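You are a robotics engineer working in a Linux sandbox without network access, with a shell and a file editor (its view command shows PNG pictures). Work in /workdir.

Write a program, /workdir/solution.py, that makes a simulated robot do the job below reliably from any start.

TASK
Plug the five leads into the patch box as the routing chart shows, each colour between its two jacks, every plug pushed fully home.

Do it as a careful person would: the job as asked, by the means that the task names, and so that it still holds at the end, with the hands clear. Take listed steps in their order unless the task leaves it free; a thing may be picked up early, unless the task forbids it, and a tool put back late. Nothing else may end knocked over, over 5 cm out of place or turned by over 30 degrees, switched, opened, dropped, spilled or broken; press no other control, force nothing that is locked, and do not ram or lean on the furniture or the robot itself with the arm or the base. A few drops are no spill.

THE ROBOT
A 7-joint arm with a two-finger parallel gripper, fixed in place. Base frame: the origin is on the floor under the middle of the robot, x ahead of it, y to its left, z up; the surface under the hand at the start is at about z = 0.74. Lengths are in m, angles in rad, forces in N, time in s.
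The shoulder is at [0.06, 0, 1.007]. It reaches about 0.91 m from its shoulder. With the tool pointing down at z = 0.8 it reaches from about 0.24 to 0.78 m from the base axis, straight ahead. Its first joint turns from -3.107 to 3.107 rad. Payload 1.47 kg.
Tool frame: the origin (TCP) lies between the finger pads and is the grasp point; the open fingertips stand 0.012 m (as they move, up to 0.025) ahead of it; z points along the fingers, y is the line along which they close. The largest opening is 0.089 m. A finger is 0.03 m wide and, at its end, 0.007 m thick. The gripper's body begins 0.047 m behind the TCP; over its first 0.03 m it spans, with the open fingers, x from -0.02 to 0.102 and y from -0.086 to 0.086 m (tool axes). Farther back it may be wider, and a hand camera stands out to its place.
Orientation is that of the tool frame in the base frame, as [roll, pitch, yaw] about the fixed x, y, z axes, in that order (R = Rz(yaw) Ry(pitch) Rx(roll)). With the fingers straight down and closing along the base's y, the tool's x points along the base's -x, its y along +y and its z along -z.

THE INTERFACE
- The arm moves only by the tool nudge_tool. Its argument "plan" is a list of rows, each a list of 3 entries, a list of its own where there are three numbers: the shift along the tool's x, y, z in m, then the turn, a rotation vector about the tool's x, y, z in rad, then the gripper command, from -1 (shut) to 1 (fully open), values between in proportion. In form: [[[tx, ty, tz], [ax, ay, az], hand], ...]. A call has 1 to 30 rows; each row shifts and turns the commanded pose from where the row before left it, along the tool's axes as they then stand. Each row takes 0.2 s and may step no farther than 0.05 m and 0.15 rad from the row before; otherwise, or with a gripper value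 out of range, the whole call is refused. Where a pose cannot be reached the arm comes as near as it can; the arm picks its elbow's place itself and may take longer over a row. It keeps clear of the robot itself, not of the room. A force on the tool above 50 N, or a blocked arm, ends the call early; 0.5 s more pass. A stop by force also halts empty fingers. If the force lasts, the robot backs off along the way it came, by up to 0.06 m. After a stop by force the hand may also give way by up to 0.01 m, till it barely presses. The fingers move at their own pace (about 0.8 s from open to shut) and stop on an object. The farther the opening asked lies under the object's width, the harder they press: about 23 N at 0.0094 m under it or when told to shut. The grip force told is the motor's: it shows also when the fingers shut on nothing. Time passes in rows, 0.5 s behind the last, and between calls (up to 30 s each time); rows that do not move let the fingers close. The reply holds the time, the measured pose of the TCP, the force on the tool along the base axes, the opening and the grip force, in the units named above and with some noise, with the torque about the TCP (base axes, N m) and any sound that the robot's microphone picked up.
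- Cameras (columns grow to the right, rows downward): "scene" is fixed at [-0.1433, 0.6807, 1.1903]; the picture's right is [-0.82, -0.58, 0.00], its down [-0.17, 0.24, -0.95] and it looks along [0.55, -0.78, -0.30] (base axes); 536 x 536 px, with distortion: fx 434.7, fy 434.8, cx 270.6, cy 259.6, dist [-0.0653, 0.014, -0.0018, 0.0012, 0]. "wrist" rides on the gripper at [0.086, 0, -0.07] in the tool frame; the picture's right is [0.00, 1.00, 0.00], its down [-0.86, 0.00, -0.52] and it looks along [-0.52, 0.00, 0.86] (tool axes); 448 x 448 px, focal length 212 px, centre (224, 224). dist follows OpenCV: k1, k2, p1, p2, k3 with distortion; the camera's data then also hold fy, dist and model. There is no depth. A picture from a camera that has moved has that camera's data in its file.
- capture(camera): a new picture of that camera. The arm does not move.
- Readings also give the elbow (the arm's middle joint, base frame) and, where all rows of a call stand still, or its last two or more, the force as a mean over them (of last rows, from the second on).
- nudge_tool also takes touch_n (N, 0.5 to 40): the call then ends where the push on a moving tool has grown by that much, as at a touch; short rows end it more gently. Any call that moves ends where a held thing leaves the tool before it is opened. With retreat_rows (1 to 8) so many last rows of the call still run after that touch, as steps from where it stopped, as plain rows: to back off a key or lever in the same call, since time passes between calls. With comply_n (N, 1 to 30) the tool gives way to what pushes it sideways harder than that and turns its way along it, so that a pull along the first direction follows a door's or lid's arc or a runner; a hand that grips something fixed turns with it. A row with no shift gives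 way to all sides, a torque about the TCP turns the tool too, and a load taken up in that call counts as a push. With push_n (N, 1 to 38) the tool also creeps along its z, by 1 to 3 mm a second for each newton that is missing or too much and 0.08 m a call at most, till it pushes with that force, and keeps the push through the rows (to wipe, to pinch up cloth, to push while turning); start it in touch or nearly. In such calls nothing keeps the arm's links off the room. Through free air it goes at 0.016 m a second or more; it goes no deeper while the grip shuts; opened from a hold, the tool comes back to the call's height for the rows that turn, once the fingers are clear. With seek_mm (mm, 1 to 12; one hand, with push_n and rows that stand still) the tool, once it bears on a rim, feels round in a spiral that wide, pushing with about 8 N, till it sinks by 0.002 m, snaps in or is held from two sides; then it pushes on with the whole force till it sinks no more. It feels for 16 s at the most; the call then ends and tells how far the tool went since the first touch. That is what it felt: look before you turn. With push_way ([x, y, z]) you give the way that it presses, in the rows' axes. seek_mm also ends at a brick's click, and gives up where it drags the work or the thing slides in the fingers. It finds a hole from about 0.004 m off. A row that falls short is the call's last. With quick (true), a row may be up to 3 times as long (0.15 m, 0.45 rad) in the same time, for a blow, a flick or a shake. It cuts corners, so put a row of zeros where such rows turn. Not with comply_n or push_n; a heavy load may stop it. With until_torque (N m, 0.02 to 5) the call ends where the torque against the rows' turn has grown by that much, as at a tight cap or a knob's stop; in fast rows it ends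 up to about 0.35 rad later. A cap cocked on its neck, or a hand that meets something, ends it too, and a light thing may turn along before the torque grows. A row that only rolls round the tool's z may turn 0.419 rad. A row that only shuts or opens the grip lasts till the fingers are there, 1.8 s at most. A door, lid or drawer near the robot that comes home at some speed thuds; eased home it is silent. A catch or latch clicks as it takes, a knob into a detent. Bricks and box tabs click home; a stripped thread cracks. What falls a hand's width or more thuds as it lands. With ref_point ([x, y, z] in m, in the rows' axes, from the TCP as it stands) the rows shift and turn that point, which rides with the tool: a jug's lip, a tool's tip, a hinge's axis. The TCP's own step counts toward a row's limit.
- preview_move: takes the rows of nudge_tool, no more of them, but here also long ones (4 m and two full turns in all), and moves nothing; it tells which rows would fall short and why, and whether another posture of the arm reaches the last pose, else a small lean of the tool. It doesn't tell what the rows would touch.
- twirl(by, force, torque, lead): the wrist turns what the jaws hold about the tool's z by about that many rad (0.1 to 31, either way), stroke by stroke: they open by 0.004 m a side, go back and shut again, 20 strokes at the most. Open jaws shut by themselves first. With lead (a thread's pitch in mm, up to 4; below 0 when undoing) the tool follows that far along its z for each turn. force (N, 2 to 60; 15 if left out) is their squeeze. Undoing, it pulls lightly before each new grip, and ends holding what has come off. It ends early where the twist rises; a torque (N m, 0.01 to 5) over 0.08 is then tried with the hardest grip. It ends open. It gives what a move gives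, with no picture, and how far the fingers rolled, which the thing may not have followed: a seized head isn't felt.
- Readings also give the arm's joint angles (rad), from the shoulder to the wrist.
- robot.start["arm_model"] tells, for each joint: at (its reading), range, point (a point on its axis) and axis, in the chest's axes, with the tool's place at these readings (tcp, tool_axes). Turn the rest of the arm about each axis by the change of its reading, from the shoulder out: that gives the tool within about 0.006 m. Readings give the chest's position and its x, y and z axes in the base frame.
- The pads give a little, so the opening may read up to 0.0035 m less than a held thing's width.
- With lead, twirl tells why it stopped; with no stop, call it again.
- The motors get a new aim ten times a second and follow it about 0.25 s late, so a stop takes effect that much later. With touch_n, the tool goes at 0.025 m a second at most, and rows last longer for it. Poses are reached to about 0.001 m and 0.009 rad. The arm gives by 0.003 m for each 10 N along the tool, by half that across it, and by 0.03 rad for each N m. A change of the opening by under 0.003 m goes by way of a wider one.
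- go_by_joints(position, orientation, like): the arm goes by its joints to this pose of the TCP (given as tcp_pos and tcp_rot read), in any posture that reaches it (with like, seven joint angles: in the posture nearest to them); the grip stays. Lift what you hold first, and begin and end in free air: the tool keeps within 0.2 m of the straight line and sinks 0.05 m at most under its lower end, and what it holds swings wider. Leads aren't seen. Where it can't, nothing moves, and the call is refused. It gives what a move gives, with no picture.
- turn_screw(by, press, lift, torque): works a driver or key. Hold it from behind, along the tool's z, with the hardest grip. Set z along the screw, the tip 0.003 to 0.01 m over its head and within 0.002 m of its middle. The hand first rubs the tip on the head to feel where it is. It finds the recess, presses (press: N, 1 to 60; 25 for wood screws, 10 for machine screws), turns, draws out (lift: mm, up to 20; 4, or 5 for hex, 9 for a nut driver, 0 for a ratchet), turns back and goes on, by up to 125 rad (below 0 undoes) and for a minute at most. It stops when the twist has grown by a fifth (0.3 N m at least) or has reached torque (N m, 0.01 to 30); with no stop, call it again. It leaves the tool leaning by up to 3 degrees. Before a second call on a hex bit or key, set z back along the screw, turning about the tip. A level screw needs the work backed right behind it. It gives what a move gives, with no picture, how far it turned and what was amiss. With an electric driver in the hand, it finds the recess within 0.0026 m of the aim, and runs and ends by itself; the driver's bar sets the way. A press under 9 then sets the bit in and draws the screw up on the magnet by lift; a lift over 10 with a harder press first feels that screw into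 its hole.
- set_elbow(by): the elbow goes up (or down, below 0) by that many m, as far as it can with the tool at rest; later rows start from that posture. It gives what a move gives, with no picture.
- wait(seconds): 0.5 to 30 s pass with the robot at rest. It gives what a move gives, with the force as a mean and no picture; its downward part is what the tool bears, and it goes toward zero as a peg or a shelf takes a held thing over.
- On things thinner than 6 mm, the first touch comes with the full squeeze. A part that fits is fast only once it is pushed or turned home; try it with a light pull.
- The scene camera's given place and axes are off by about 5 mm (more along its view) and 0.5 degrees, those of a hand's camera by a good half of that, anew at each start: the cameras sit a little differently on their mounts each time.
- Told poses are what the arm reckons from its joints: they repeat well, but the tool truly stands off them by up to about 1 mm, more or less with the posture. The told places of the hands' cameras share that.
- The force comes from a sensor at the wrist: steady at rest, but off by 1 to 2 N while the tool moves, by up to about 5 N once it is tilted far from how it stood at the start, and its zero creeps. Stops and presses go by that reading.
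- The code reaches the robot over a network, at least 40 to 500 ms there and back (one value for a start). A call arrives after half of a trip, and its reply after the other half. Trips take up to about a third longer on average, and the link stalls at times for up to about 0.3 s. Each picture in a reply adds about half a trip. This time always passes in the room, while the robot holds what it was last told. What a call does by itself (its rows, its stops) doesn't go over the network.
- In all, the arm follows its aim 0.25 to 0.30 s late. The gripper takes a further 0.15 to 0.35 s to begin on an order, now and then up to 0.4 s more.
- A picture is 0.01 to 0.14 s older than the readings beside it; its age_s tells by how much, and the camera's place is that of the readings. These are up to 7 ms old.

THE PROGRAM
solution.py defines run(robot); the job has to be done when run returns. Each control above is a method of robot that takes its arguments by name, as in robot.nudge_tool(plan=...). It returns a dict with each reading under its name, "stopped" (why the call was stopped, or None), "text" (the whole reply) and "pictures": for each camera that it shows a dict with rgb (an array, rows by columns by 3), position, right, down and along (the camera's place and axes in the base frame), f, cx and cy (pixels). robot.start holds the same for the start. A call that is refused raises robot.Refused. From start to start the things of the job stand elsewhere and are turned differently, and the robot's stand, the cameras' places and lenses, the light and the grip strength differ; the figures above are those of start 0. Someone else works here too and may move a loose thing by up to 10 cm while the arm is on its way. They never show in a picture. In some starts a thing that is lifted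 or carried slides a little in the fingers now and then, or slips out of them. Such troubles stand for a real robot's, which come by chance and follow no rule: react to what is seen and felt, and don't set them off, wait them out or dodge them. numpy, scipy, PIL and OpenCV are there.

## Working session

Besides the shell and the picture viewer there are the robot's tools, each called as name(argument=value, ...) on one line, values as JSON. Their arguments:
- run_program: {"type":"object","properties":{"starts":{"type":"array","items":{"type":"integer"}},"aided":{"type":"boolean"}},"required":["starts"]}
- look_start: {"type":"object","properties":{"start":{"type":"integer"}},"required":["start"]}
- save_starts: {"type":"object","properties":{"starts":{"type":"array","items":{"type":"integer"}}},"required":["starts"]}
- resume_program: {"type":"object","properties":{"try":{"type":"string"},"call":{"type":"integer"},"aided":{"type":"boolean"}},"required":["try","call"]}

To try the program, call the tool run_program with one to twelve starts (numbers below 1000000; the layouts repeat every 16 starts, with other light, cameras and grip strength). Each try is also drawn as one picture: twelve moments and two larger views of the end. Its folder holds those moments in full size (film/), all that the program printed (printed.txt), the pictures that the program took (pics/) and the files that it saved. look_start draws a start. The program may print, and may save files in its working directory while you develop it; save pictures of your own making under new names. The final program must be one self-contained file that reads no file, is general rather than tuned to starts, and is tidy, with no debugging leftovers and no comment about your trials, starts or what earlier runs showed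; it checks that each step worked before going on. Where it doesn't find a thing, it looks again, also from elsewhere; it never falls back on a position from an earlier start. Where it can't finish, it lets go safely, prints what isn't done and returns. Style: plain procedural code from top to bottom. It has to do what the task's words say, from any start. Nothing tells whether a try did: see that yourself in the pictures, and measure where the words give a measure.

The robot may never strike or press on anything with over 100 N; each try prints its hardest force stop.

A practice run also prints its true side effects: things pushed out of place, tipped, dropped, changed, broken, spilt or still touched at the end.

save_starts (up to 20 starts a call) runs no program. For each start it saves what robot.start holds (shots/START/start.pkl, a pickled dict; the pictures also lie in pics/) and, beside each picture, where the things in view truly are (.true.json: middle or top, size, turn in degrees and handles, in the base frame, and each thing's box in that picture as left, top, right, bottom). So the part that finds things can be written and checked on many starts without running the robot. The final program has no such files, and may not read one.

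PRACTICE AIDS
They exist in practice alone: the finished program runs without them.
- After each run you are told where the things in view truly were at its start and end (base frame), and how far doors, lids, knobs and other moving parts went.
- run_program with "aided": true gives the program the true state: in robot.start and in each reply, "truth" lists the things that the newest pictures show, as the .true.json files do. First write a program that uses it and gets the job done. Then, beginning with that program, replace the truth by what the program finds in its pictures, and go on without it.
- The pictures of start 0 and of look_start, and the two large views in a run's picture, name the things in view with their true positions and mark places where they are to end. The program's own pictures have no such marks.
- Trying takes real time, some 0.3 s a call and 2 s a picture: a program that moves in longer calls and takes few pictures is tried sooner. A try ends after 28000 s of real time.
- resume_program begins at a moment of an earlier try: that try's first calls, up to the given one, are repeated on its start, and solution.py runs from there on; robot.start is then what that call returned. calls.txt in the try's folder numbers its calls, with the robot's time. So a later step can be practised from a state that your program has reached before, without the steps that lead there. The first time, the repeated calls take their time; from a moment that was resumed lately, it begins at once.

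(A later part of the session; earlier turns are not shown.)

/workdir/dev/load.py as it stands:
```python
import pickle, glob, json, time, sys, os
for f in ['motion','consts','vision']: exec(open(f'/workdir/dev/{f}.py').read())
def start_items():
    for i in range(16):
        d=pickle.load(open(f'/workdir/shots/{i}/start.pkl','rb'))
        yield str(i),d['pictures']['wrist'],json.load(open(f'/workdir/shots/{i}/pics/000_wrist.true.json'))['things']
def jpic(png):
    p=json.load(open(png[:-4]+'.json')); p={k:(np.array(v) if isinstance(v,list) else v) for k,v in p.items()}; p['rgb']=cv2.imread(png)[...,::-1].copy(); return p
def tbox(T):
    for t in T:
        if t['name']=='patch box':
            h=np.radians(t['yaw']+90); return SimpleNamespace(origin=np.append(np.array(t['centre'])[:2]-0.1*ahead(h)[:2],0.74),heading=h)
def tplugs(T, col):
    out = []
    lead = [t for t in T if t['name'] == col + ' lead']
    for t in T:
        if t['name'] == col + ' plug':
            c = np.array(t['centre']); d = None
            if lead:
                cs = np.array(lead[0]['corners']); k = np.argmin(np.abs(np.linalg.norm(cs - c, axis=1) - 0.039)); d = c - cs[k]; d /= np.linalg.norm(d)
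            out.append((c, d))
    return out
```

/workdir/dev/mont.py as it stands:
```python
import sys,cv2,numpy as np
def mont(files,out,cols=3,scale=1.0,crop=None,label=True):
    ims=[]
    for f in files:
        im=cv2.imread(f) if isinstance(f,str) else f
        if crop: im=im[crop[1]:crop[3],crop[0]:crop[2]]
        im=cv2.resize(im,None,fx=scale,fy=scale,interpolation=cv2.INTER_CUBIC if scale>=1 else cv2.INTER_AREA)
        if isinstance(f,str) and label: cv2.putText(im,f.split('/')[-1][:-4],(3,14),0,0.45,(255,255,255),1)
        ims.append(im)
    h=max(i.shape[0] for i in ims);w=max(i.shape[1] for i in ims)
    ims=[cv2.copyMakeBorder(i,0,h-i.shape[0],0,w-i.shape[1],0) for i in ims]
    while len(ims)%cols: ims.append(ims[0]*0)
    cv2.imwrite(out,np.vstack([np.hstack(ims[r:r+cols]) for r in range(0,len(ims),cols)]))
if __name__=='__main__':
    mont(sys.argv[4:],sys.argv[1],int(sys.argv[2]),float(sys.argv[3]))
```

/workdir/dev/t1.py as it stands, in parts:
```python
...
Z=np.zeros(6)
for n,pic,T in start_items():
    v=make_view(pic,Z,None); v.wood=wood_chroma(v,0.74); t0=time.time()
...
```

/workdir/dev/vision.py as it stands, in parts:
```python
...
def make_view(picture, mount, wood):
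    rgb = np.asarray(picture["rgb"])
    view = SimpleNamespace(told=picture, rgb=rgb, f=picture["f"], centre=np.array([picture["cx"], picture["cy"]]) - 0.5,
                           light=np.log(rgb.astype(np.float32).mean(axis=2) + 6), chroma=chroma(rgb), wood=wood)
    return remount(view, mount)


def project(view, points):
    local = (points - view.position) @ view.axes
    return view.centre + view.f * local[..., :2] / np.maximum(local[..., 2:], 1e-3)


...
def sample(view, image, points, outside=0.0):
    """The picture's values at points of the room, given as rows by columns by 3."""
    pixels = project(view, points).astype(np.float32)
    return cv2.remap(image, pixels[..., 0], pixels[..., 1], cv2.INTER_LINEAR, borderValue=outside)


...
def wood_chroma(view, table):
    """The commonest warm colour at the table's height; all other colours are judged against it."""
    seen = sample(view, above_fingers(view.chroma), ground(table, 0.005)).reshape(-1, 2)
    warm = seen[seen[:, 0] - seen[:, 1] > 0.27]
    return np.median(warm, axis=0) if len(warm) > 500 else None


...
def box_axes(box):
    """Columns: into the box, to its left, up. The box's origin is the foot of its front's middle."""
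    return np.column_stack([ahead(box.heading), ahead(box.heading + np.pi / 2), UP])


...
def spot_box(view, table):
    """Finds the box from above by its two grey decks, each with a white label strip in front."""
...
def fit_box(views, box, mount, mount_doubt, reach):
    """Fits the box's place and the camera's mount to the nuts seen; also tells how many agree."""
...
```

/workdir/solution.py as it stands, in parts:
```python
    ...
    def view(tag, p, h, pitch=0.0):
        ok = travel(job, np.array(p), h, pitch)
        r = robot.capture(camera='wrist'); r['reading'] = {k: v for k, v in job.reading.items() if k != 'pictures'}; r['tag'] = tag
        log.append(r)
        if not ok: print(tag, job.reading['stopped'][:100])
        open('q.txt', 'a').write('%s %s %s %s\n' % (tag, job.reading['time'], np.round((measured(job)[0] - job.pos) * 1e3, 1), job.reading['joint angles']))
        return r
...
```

```bash
cd /workdir; sed -i 's/borderValue=outside)/borderValue=float(outside))/' dev/vision.py; sed -i 's/^for n,pic,T in start_items():/for n,pic,T in []:/' dev/t1.py; python3 dev/t1.py
```

```text
runs/007_start104/log.pkl 0.82 [2. 2.] [-0.   0.1] -0.1 [-0.   0.8 -2.1 -1.2  1.7 -6.3] 39 0.2s
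     r0.87(-13,-1,-0) r0.87(-12,-1,1) r0.53(733,404,-62) r0.36(779,-617,-2) r0.34(935,267,-55) o0.82(-13,-1,-0) o0.81(-12,0,1) o0.50(873,381,-57) o0.47(-637,-1242,79) o0.47(957,962,-83) o0.47(1042,-992,6) y0.81(-13,-1,-0) y0.78(-12,-1,0) y0.53(442,248,-81) g0.89(-12,-0,1) g0.88(-12,-2,-1) g0.60(901,-330,7) g0.59(265,335,-56) b0.74(-13,-1,-0) b0.74(-12,-0,-1) b0.61(527,394,-69) b0.60(554,379,-67) 0.5s
     r0.86(-13,-1,1) r0.85(-13,-1,0) o0.53(-13,0,-3) y0.77(-12,0,1) y0.72(-12,0,2) y0.60(429,-94,-31) y0.52(-469,-410,88) y0.51(-202,567,-162) y0.50(417,-413,-7) y0.32(523,63,-56) y0.31(493,122,-61) g0.86(-12,-0,1) g0.85(-12,-1,-1) b0.74(-12,-1,1) b0.72(-13,-1,2) 0.4s
     r0.94(-13,-1,1) r0.93(-13,-1,-1) o0.89(-12,-1,0) o0.88(-12,0,-0) y0.90(-12,-1,1) y0.86(-12,-1,-1) g0.55(-12,-1,2) b0.86(-12,-1,-0) b0.85(-12,-1,-1) b0.60(589,537,-76) b0.58(633,565,-76) 0.3s
runs/007_start105/log.pkl 0.79 [ 2. -1.] [-0.7  0.6] -0.1 [-1.9  0.8 -6.7  2.5 -0.2 -1.9] 36 0.2s
     r0.70(-13,1,2) r0.68(-12,1,-1) r0.61(756,420,-71) r0.47(1006,-665,-15) o0.59(-12,1,3) o0.46(1357,315,-62) y0.65(-12,1,1) y0.63(-12,1,-1) y0.50(550,213,-87) y0.48(554,234,-88) g0.78(-12,2,0) g0.78(-12,1,-1) g0.52(390,335,-66) g0.49(-378,-1139,84) g0.47(757,-853,24) g0.36(717,165,-38) g0.35(668,153,-38) b0.59(-12,-0,1) b0.57(-14,2,-2) b0.57(655,115,-41) 0.5s
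     r0.72(-13,1,3) r0.71(-12,1,-1) o0.61(-12,2,5) o0.61(-12,1,4) y0.67(-12,1,2) y0.65(-12,1,2) y0.55(-296,416,175) y0.47(-641,-450,85) y0.46(-560,-512,76) g0.76(-12,1,2) g0.75(-12,1,0) b0.57(-13,-0,3) b0.57(-14,-0,2) 0.3s
     r0.76(-11,1,-1) r0.75(-12,1,3) o0.67(-12,0,2) y0.73(-12,-0,-1) y0.73(-11,0,-0) g0.87(-12,1,0) g0.86(-12,0,-1) g0.50(612,-182,-10) g0.49(-50,222,78) b0.67(-13,2,-1) b0.66(-13,2,-1) 0.2s
runs/007_start109/log.pkl 0.87 [0. 2.] [-0.9  0.2] -0.0 [-2.7 -0.6  3.  -0.9 -0.8  0.7] 35 0.2s
     r0.78(-12,1,1) r0.77(-11,0,0) r0.58(910,-633,4) r0.55(-738,-776,103) r0.36(-17,224,81) o0.84(-12,-1,-0) o0.82(-12,-0,0) o0.42(1160,757,-91) o0.41(1127,-890,-20) y0.78(-11,0,-0) y0.76(-11,0,-0) y0.51(468,32,-48) g0.84(-11,0,-0) g0.83(-11,-0,-1) g0.54(266,316,-94) g0.47(967,-372,-39) g0.46(-619,-759,70) b0.73(-12,1,-1) b0.72(-12,1,-2) b0.55(570,319,-59) 0.5s
     r0.81(-11,0,2) r0.79(-11,0,1) r0.39(-143,1,-7) r0.33(-67,36,29) o0.80(-11,0,1) o0.34(-133,-32,-8) y0.79(-11,0,1) y0.79(-11,0,2) y0.61(542,30,-42) g0.83(-11,-1,-2) g0.82(-11,-0,0) b0.72(-11,1,-1) b0.71(-11,1,0) 0.3s
     r0.86(-11,1,1) r0.86(-11,0,1) r0.42(-176,-39,-21) r0.32(-103,-7,-4) o0.92(-11,-1,0) o0.91(-11,0,1) y0.88(-11,0,0) y0.88(-11,0,-0) y0.51(565,86,-52) y0.50(-408,-472,87) y0.48(11,-603,44) g0.53(417,384,-94) g0.51(327,412,-101) g0.47(716,-118,-47) g0.44(-11,-0,-2) b0.83(-11,1,-1) b0.83(-11,0,-1) 0.4s
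runs/007_start96/log.pkl 0.85 [1. 7.] [-0.3 -0.1] -0.1 [-1.2 -1.1 -0.1 -0.1 -8.  -5.4] 37 0.2s
     r0.73(-13,-0,1) r0.72(-14,-0,2) r0.60(535,-1029,17) r0.53(761,-919,5) r0.50(726,291,-59) r0.47(-1,-1123,44) o0.58(-14,-0,2) o0.54(779,84,-68) o0.36(24,-3,-166) y0.69(-14,-1,-1) y0.69(-14,-1,-1) y0.50(485,209,-77) g0.79(-12,-2,-1) g0.78(-13,-2,-2) g0.55(332,314,-50) g0.52(473,-59,-1) g0.48(-442,-1078,102) g0.48(760,-801,36) g0.30(-115,8,6) b0.65(-14,-1,-3) b0.61(-13,-3,-1) b0.57(630,118,-33) 0.5s
     r0.74(-13,-0,2) r0.70(-13,0,5) r0.38(59,13,166) o0.60(-15,1,2) o0.59(-12,0,2) y0.67(-13,0,1) y0.65(-13,-0,-0) y0.47(409,-524,2) y0.47(415,-575,5) y0.46(329,-591,11) g0.77(-13,0,1) g0.75(-13,-0,1) b0.60(-13,1,-0) b0.57(-14,-1,2) 0.4s
     r0.76(-13,-1,0) r0.76(-13,0,1) o0.62(-14,-0,1) y0.76(-13,-1,-1) y0.75(-13,-1,-1) g0.87(-12,-1,0) g0.86(-12,-1,-1) g0.65(594,-254,12) g0.61(-283,-547,108) g0.40(-171,57,27) g0.39(-120,-5,0) g0.37(-76,-38,-26) g0.31(91,-106,-125) b0.71(-13,-1,-4) b0.69(-13,-0,-2) 0.4s
[{'name': 'routing chart', 'centre': [0.748, 0.095, 0.879], 'size': [0.42, 0.175, 0.279], 'yaw': -91.0, 'tilt': 0, 'foot_top_z': [0.74, 1.019]}]
```

```bash
cd /workdir; cat > dev/t2.py <<'EOF'
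exec(open('/workdir/dev/load.py').read())
from mont import mont
def quads(view):
    blue=cv2.GaussianBlur(view.rgb[...,2],(0,0),0.8)
    for level in np.percentile(blue,99.5)*np.array([0.85,0.78,0.7,0.62]):
        cs,_=cv2.findContours((blue>level).astype(np.uint8),cv2.RETR_EXTERNAL,cv2.CHAIN_APPROX_NONE)
        for c in cs:
            hull=cv2.convexHull(c); A=cv2.contourArea(hull)
            if A<3000: continue
            q=cv2.approxPolyN(hull,4).reshape(4,2).astype(np.float32)
            if cv2.contourArea(c)>0.93*cv2.contourArea(q): yield q,level
out=[]
for f in sorted(glob.glob('runs/007*/log.pkl')):
    L=pickle.load(open(f,'rb')); Z=np.zeros(6)
    v=make_view(L[0]['pictures']['wrist'],Z,None); wood=v.wood=wood_chroma(v,0.74); b=spot_box(v,0.74)
    vs=[make_view(r['pictures']['wrist'],Z,wood) for r in L if r['tag'].startswith('cal')]
    b2,m,k=fit_box(vs,b,Z,np.array([.003,.003,.008,.006,.006,.006]),0.018)
    R=[]
    for r in L[:2]:
        v=make_view(r['pictures']['wrist'],m,wood)
        for q,level in quads(v):
            rays=np.array([ray(v,p) for p in q]); o=np.argsort(-rays[:,2]); 
            o=np.argsort(-q[:,1]); top=sorted(o[:2],key=lambda i:-q[i,0]); bot=sorted(o[2:],key=lambda i:q[i,0]); q=q[top+bot]
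            R.append((v,q))
            H=cv2.getPerspectiveTransform(q,np.float32([[0,0],[420,0],[420,250],[0,250]]))
            out.append(cv2.warpPerspective(v.rgb,H,(420,250))[...,::-1].copy()); break
    t=[t for r in L for t in r['truth'] if 'chart' in t['name']][0]
    h=np.radians(t['yaw']+90); c=np.array(t['centre']); A=box_axes(SimpleNamespace(heading=h))
    for v,q in R:
        def f(x):
            P=np.array([[x[0],.21,x[1]],[x[0],-.21,x[1]],[x[2],-.21,x[3]],[x[2],.21,x[3]]])
            return (project(v,np.append(c[:2],0.74)+P@A.T+x[4]*A[:,1])-q).ravel()
        s=least_squares(f,[0.06,0.27,-0.06,0.06,0]); print(t['centre'],t['yaw'],np.round(s.x,3),np.round(np.abs(s.fun).max(),1),'len %.3f'%np.hypot(s.x[0]-s.x[2],s.x[1]-s.x[3]))
mont(out,'v/a.png',3,1.0)
EOF
cd /workdir; PYTHONPATH=dev python3 dev/t2.py
```

```text
Traceback (most recent call last):
  File "/workdir/dev/t2.py", line 1, in <module>
    exec(open('/workdir/dev/load.py').read())
    ~~~~^^^^^^^^^^^^^^^^^^^^^^^^^^^^^^^^^^^^^
  File "<string>", line 2, in <module>
  File "<string>", line 3, in <module>
ModuleNotFoundError: No module named 'cv2'
```

View /workdir/v/a.png

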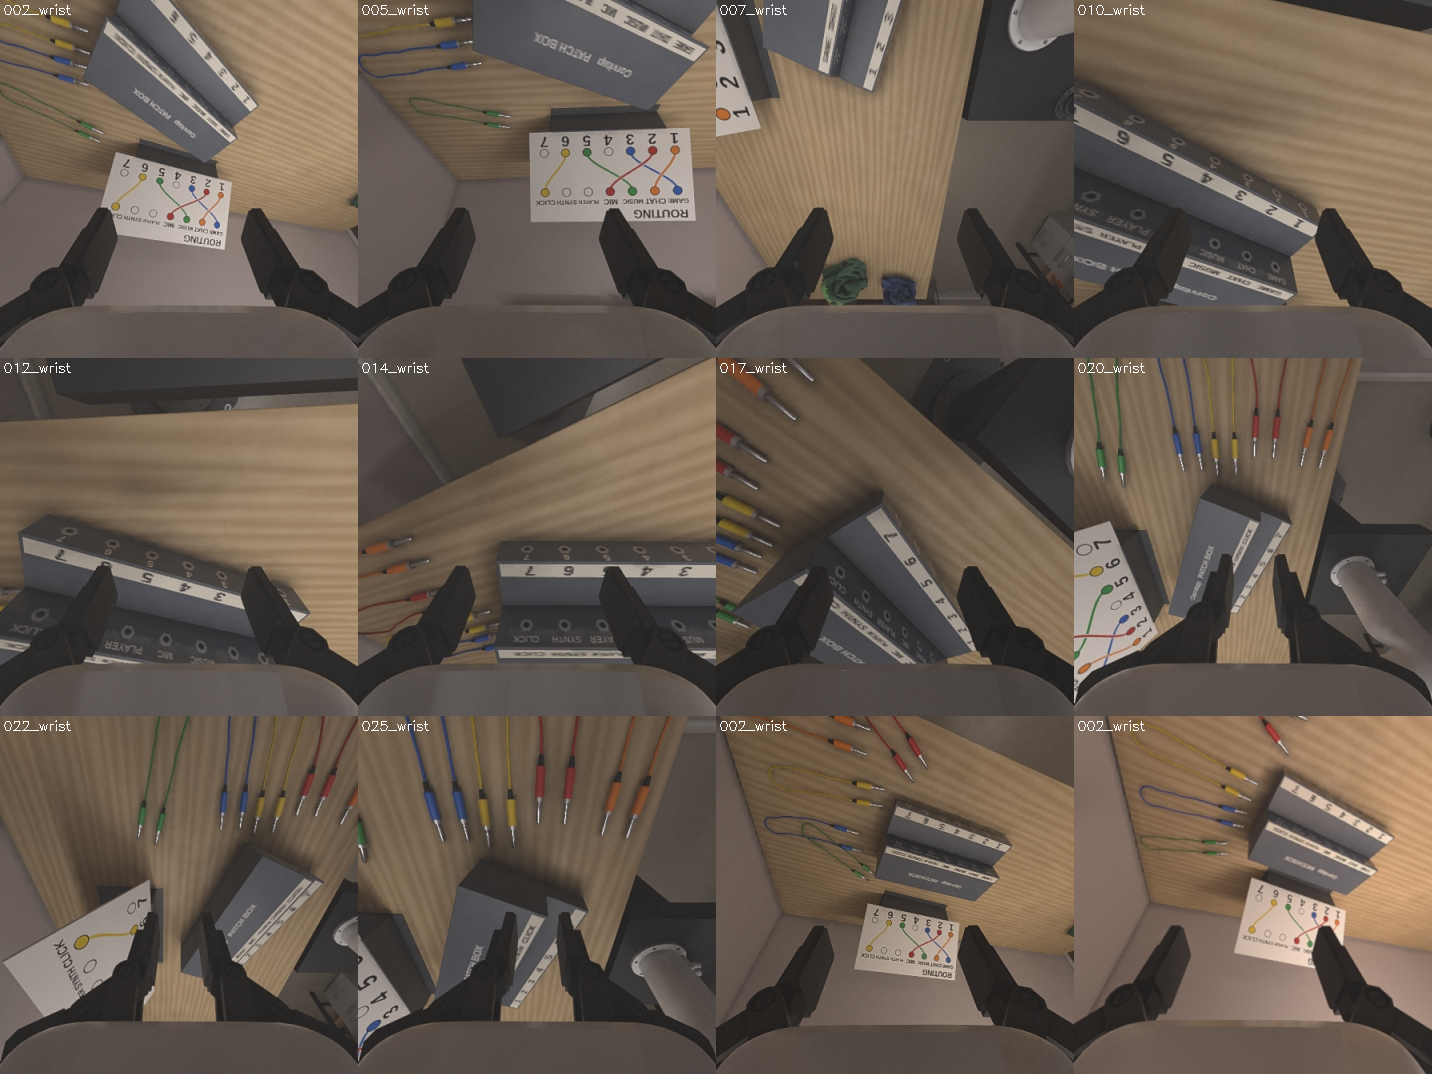

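```bash
cd /workdir; python3 dev/t2.py
```

```text
[0.737, 0.006, 0.879] -93.0 [ 0.057  0.278 -0.06   0.07   0.001] 0.5 len 0.238
[0.737, 0.006, 0.879] -93.0 [  1.128  -3.233   2.369 -13.925   2.742] 24.2 len 10.764
[0.776, 0.109, 0.879] -88.0 [ 0.067  0.274 -0.063  0.072  0.003] 0.6 len 0.241
[0.776, 0.109, 0.879] -88.0 [ 0.054  0.279 -0.063  0.071  0.001] 0.9 len 0.239
[0.713, 0.043, 0.879] -106.0 [ 0.055  0.279 -0.062  0.071  0.001] 0.6 len 0.239
[0.713, 0.043, 0.879] -106.0 [ 0.056  0.278 -0.062  0.07   0.001] 0.8 len 0.239
[0.748, 0.095, 0.879] -91.0 [ 0.066  0.276 -0.067  0.077  0.001] 0.7 len 0.240
[0.748, 0.095, 0.879] -91.0 [ 0.053  0.281 -0.064  0.071  0.   ] 0.7 len 0.240
```

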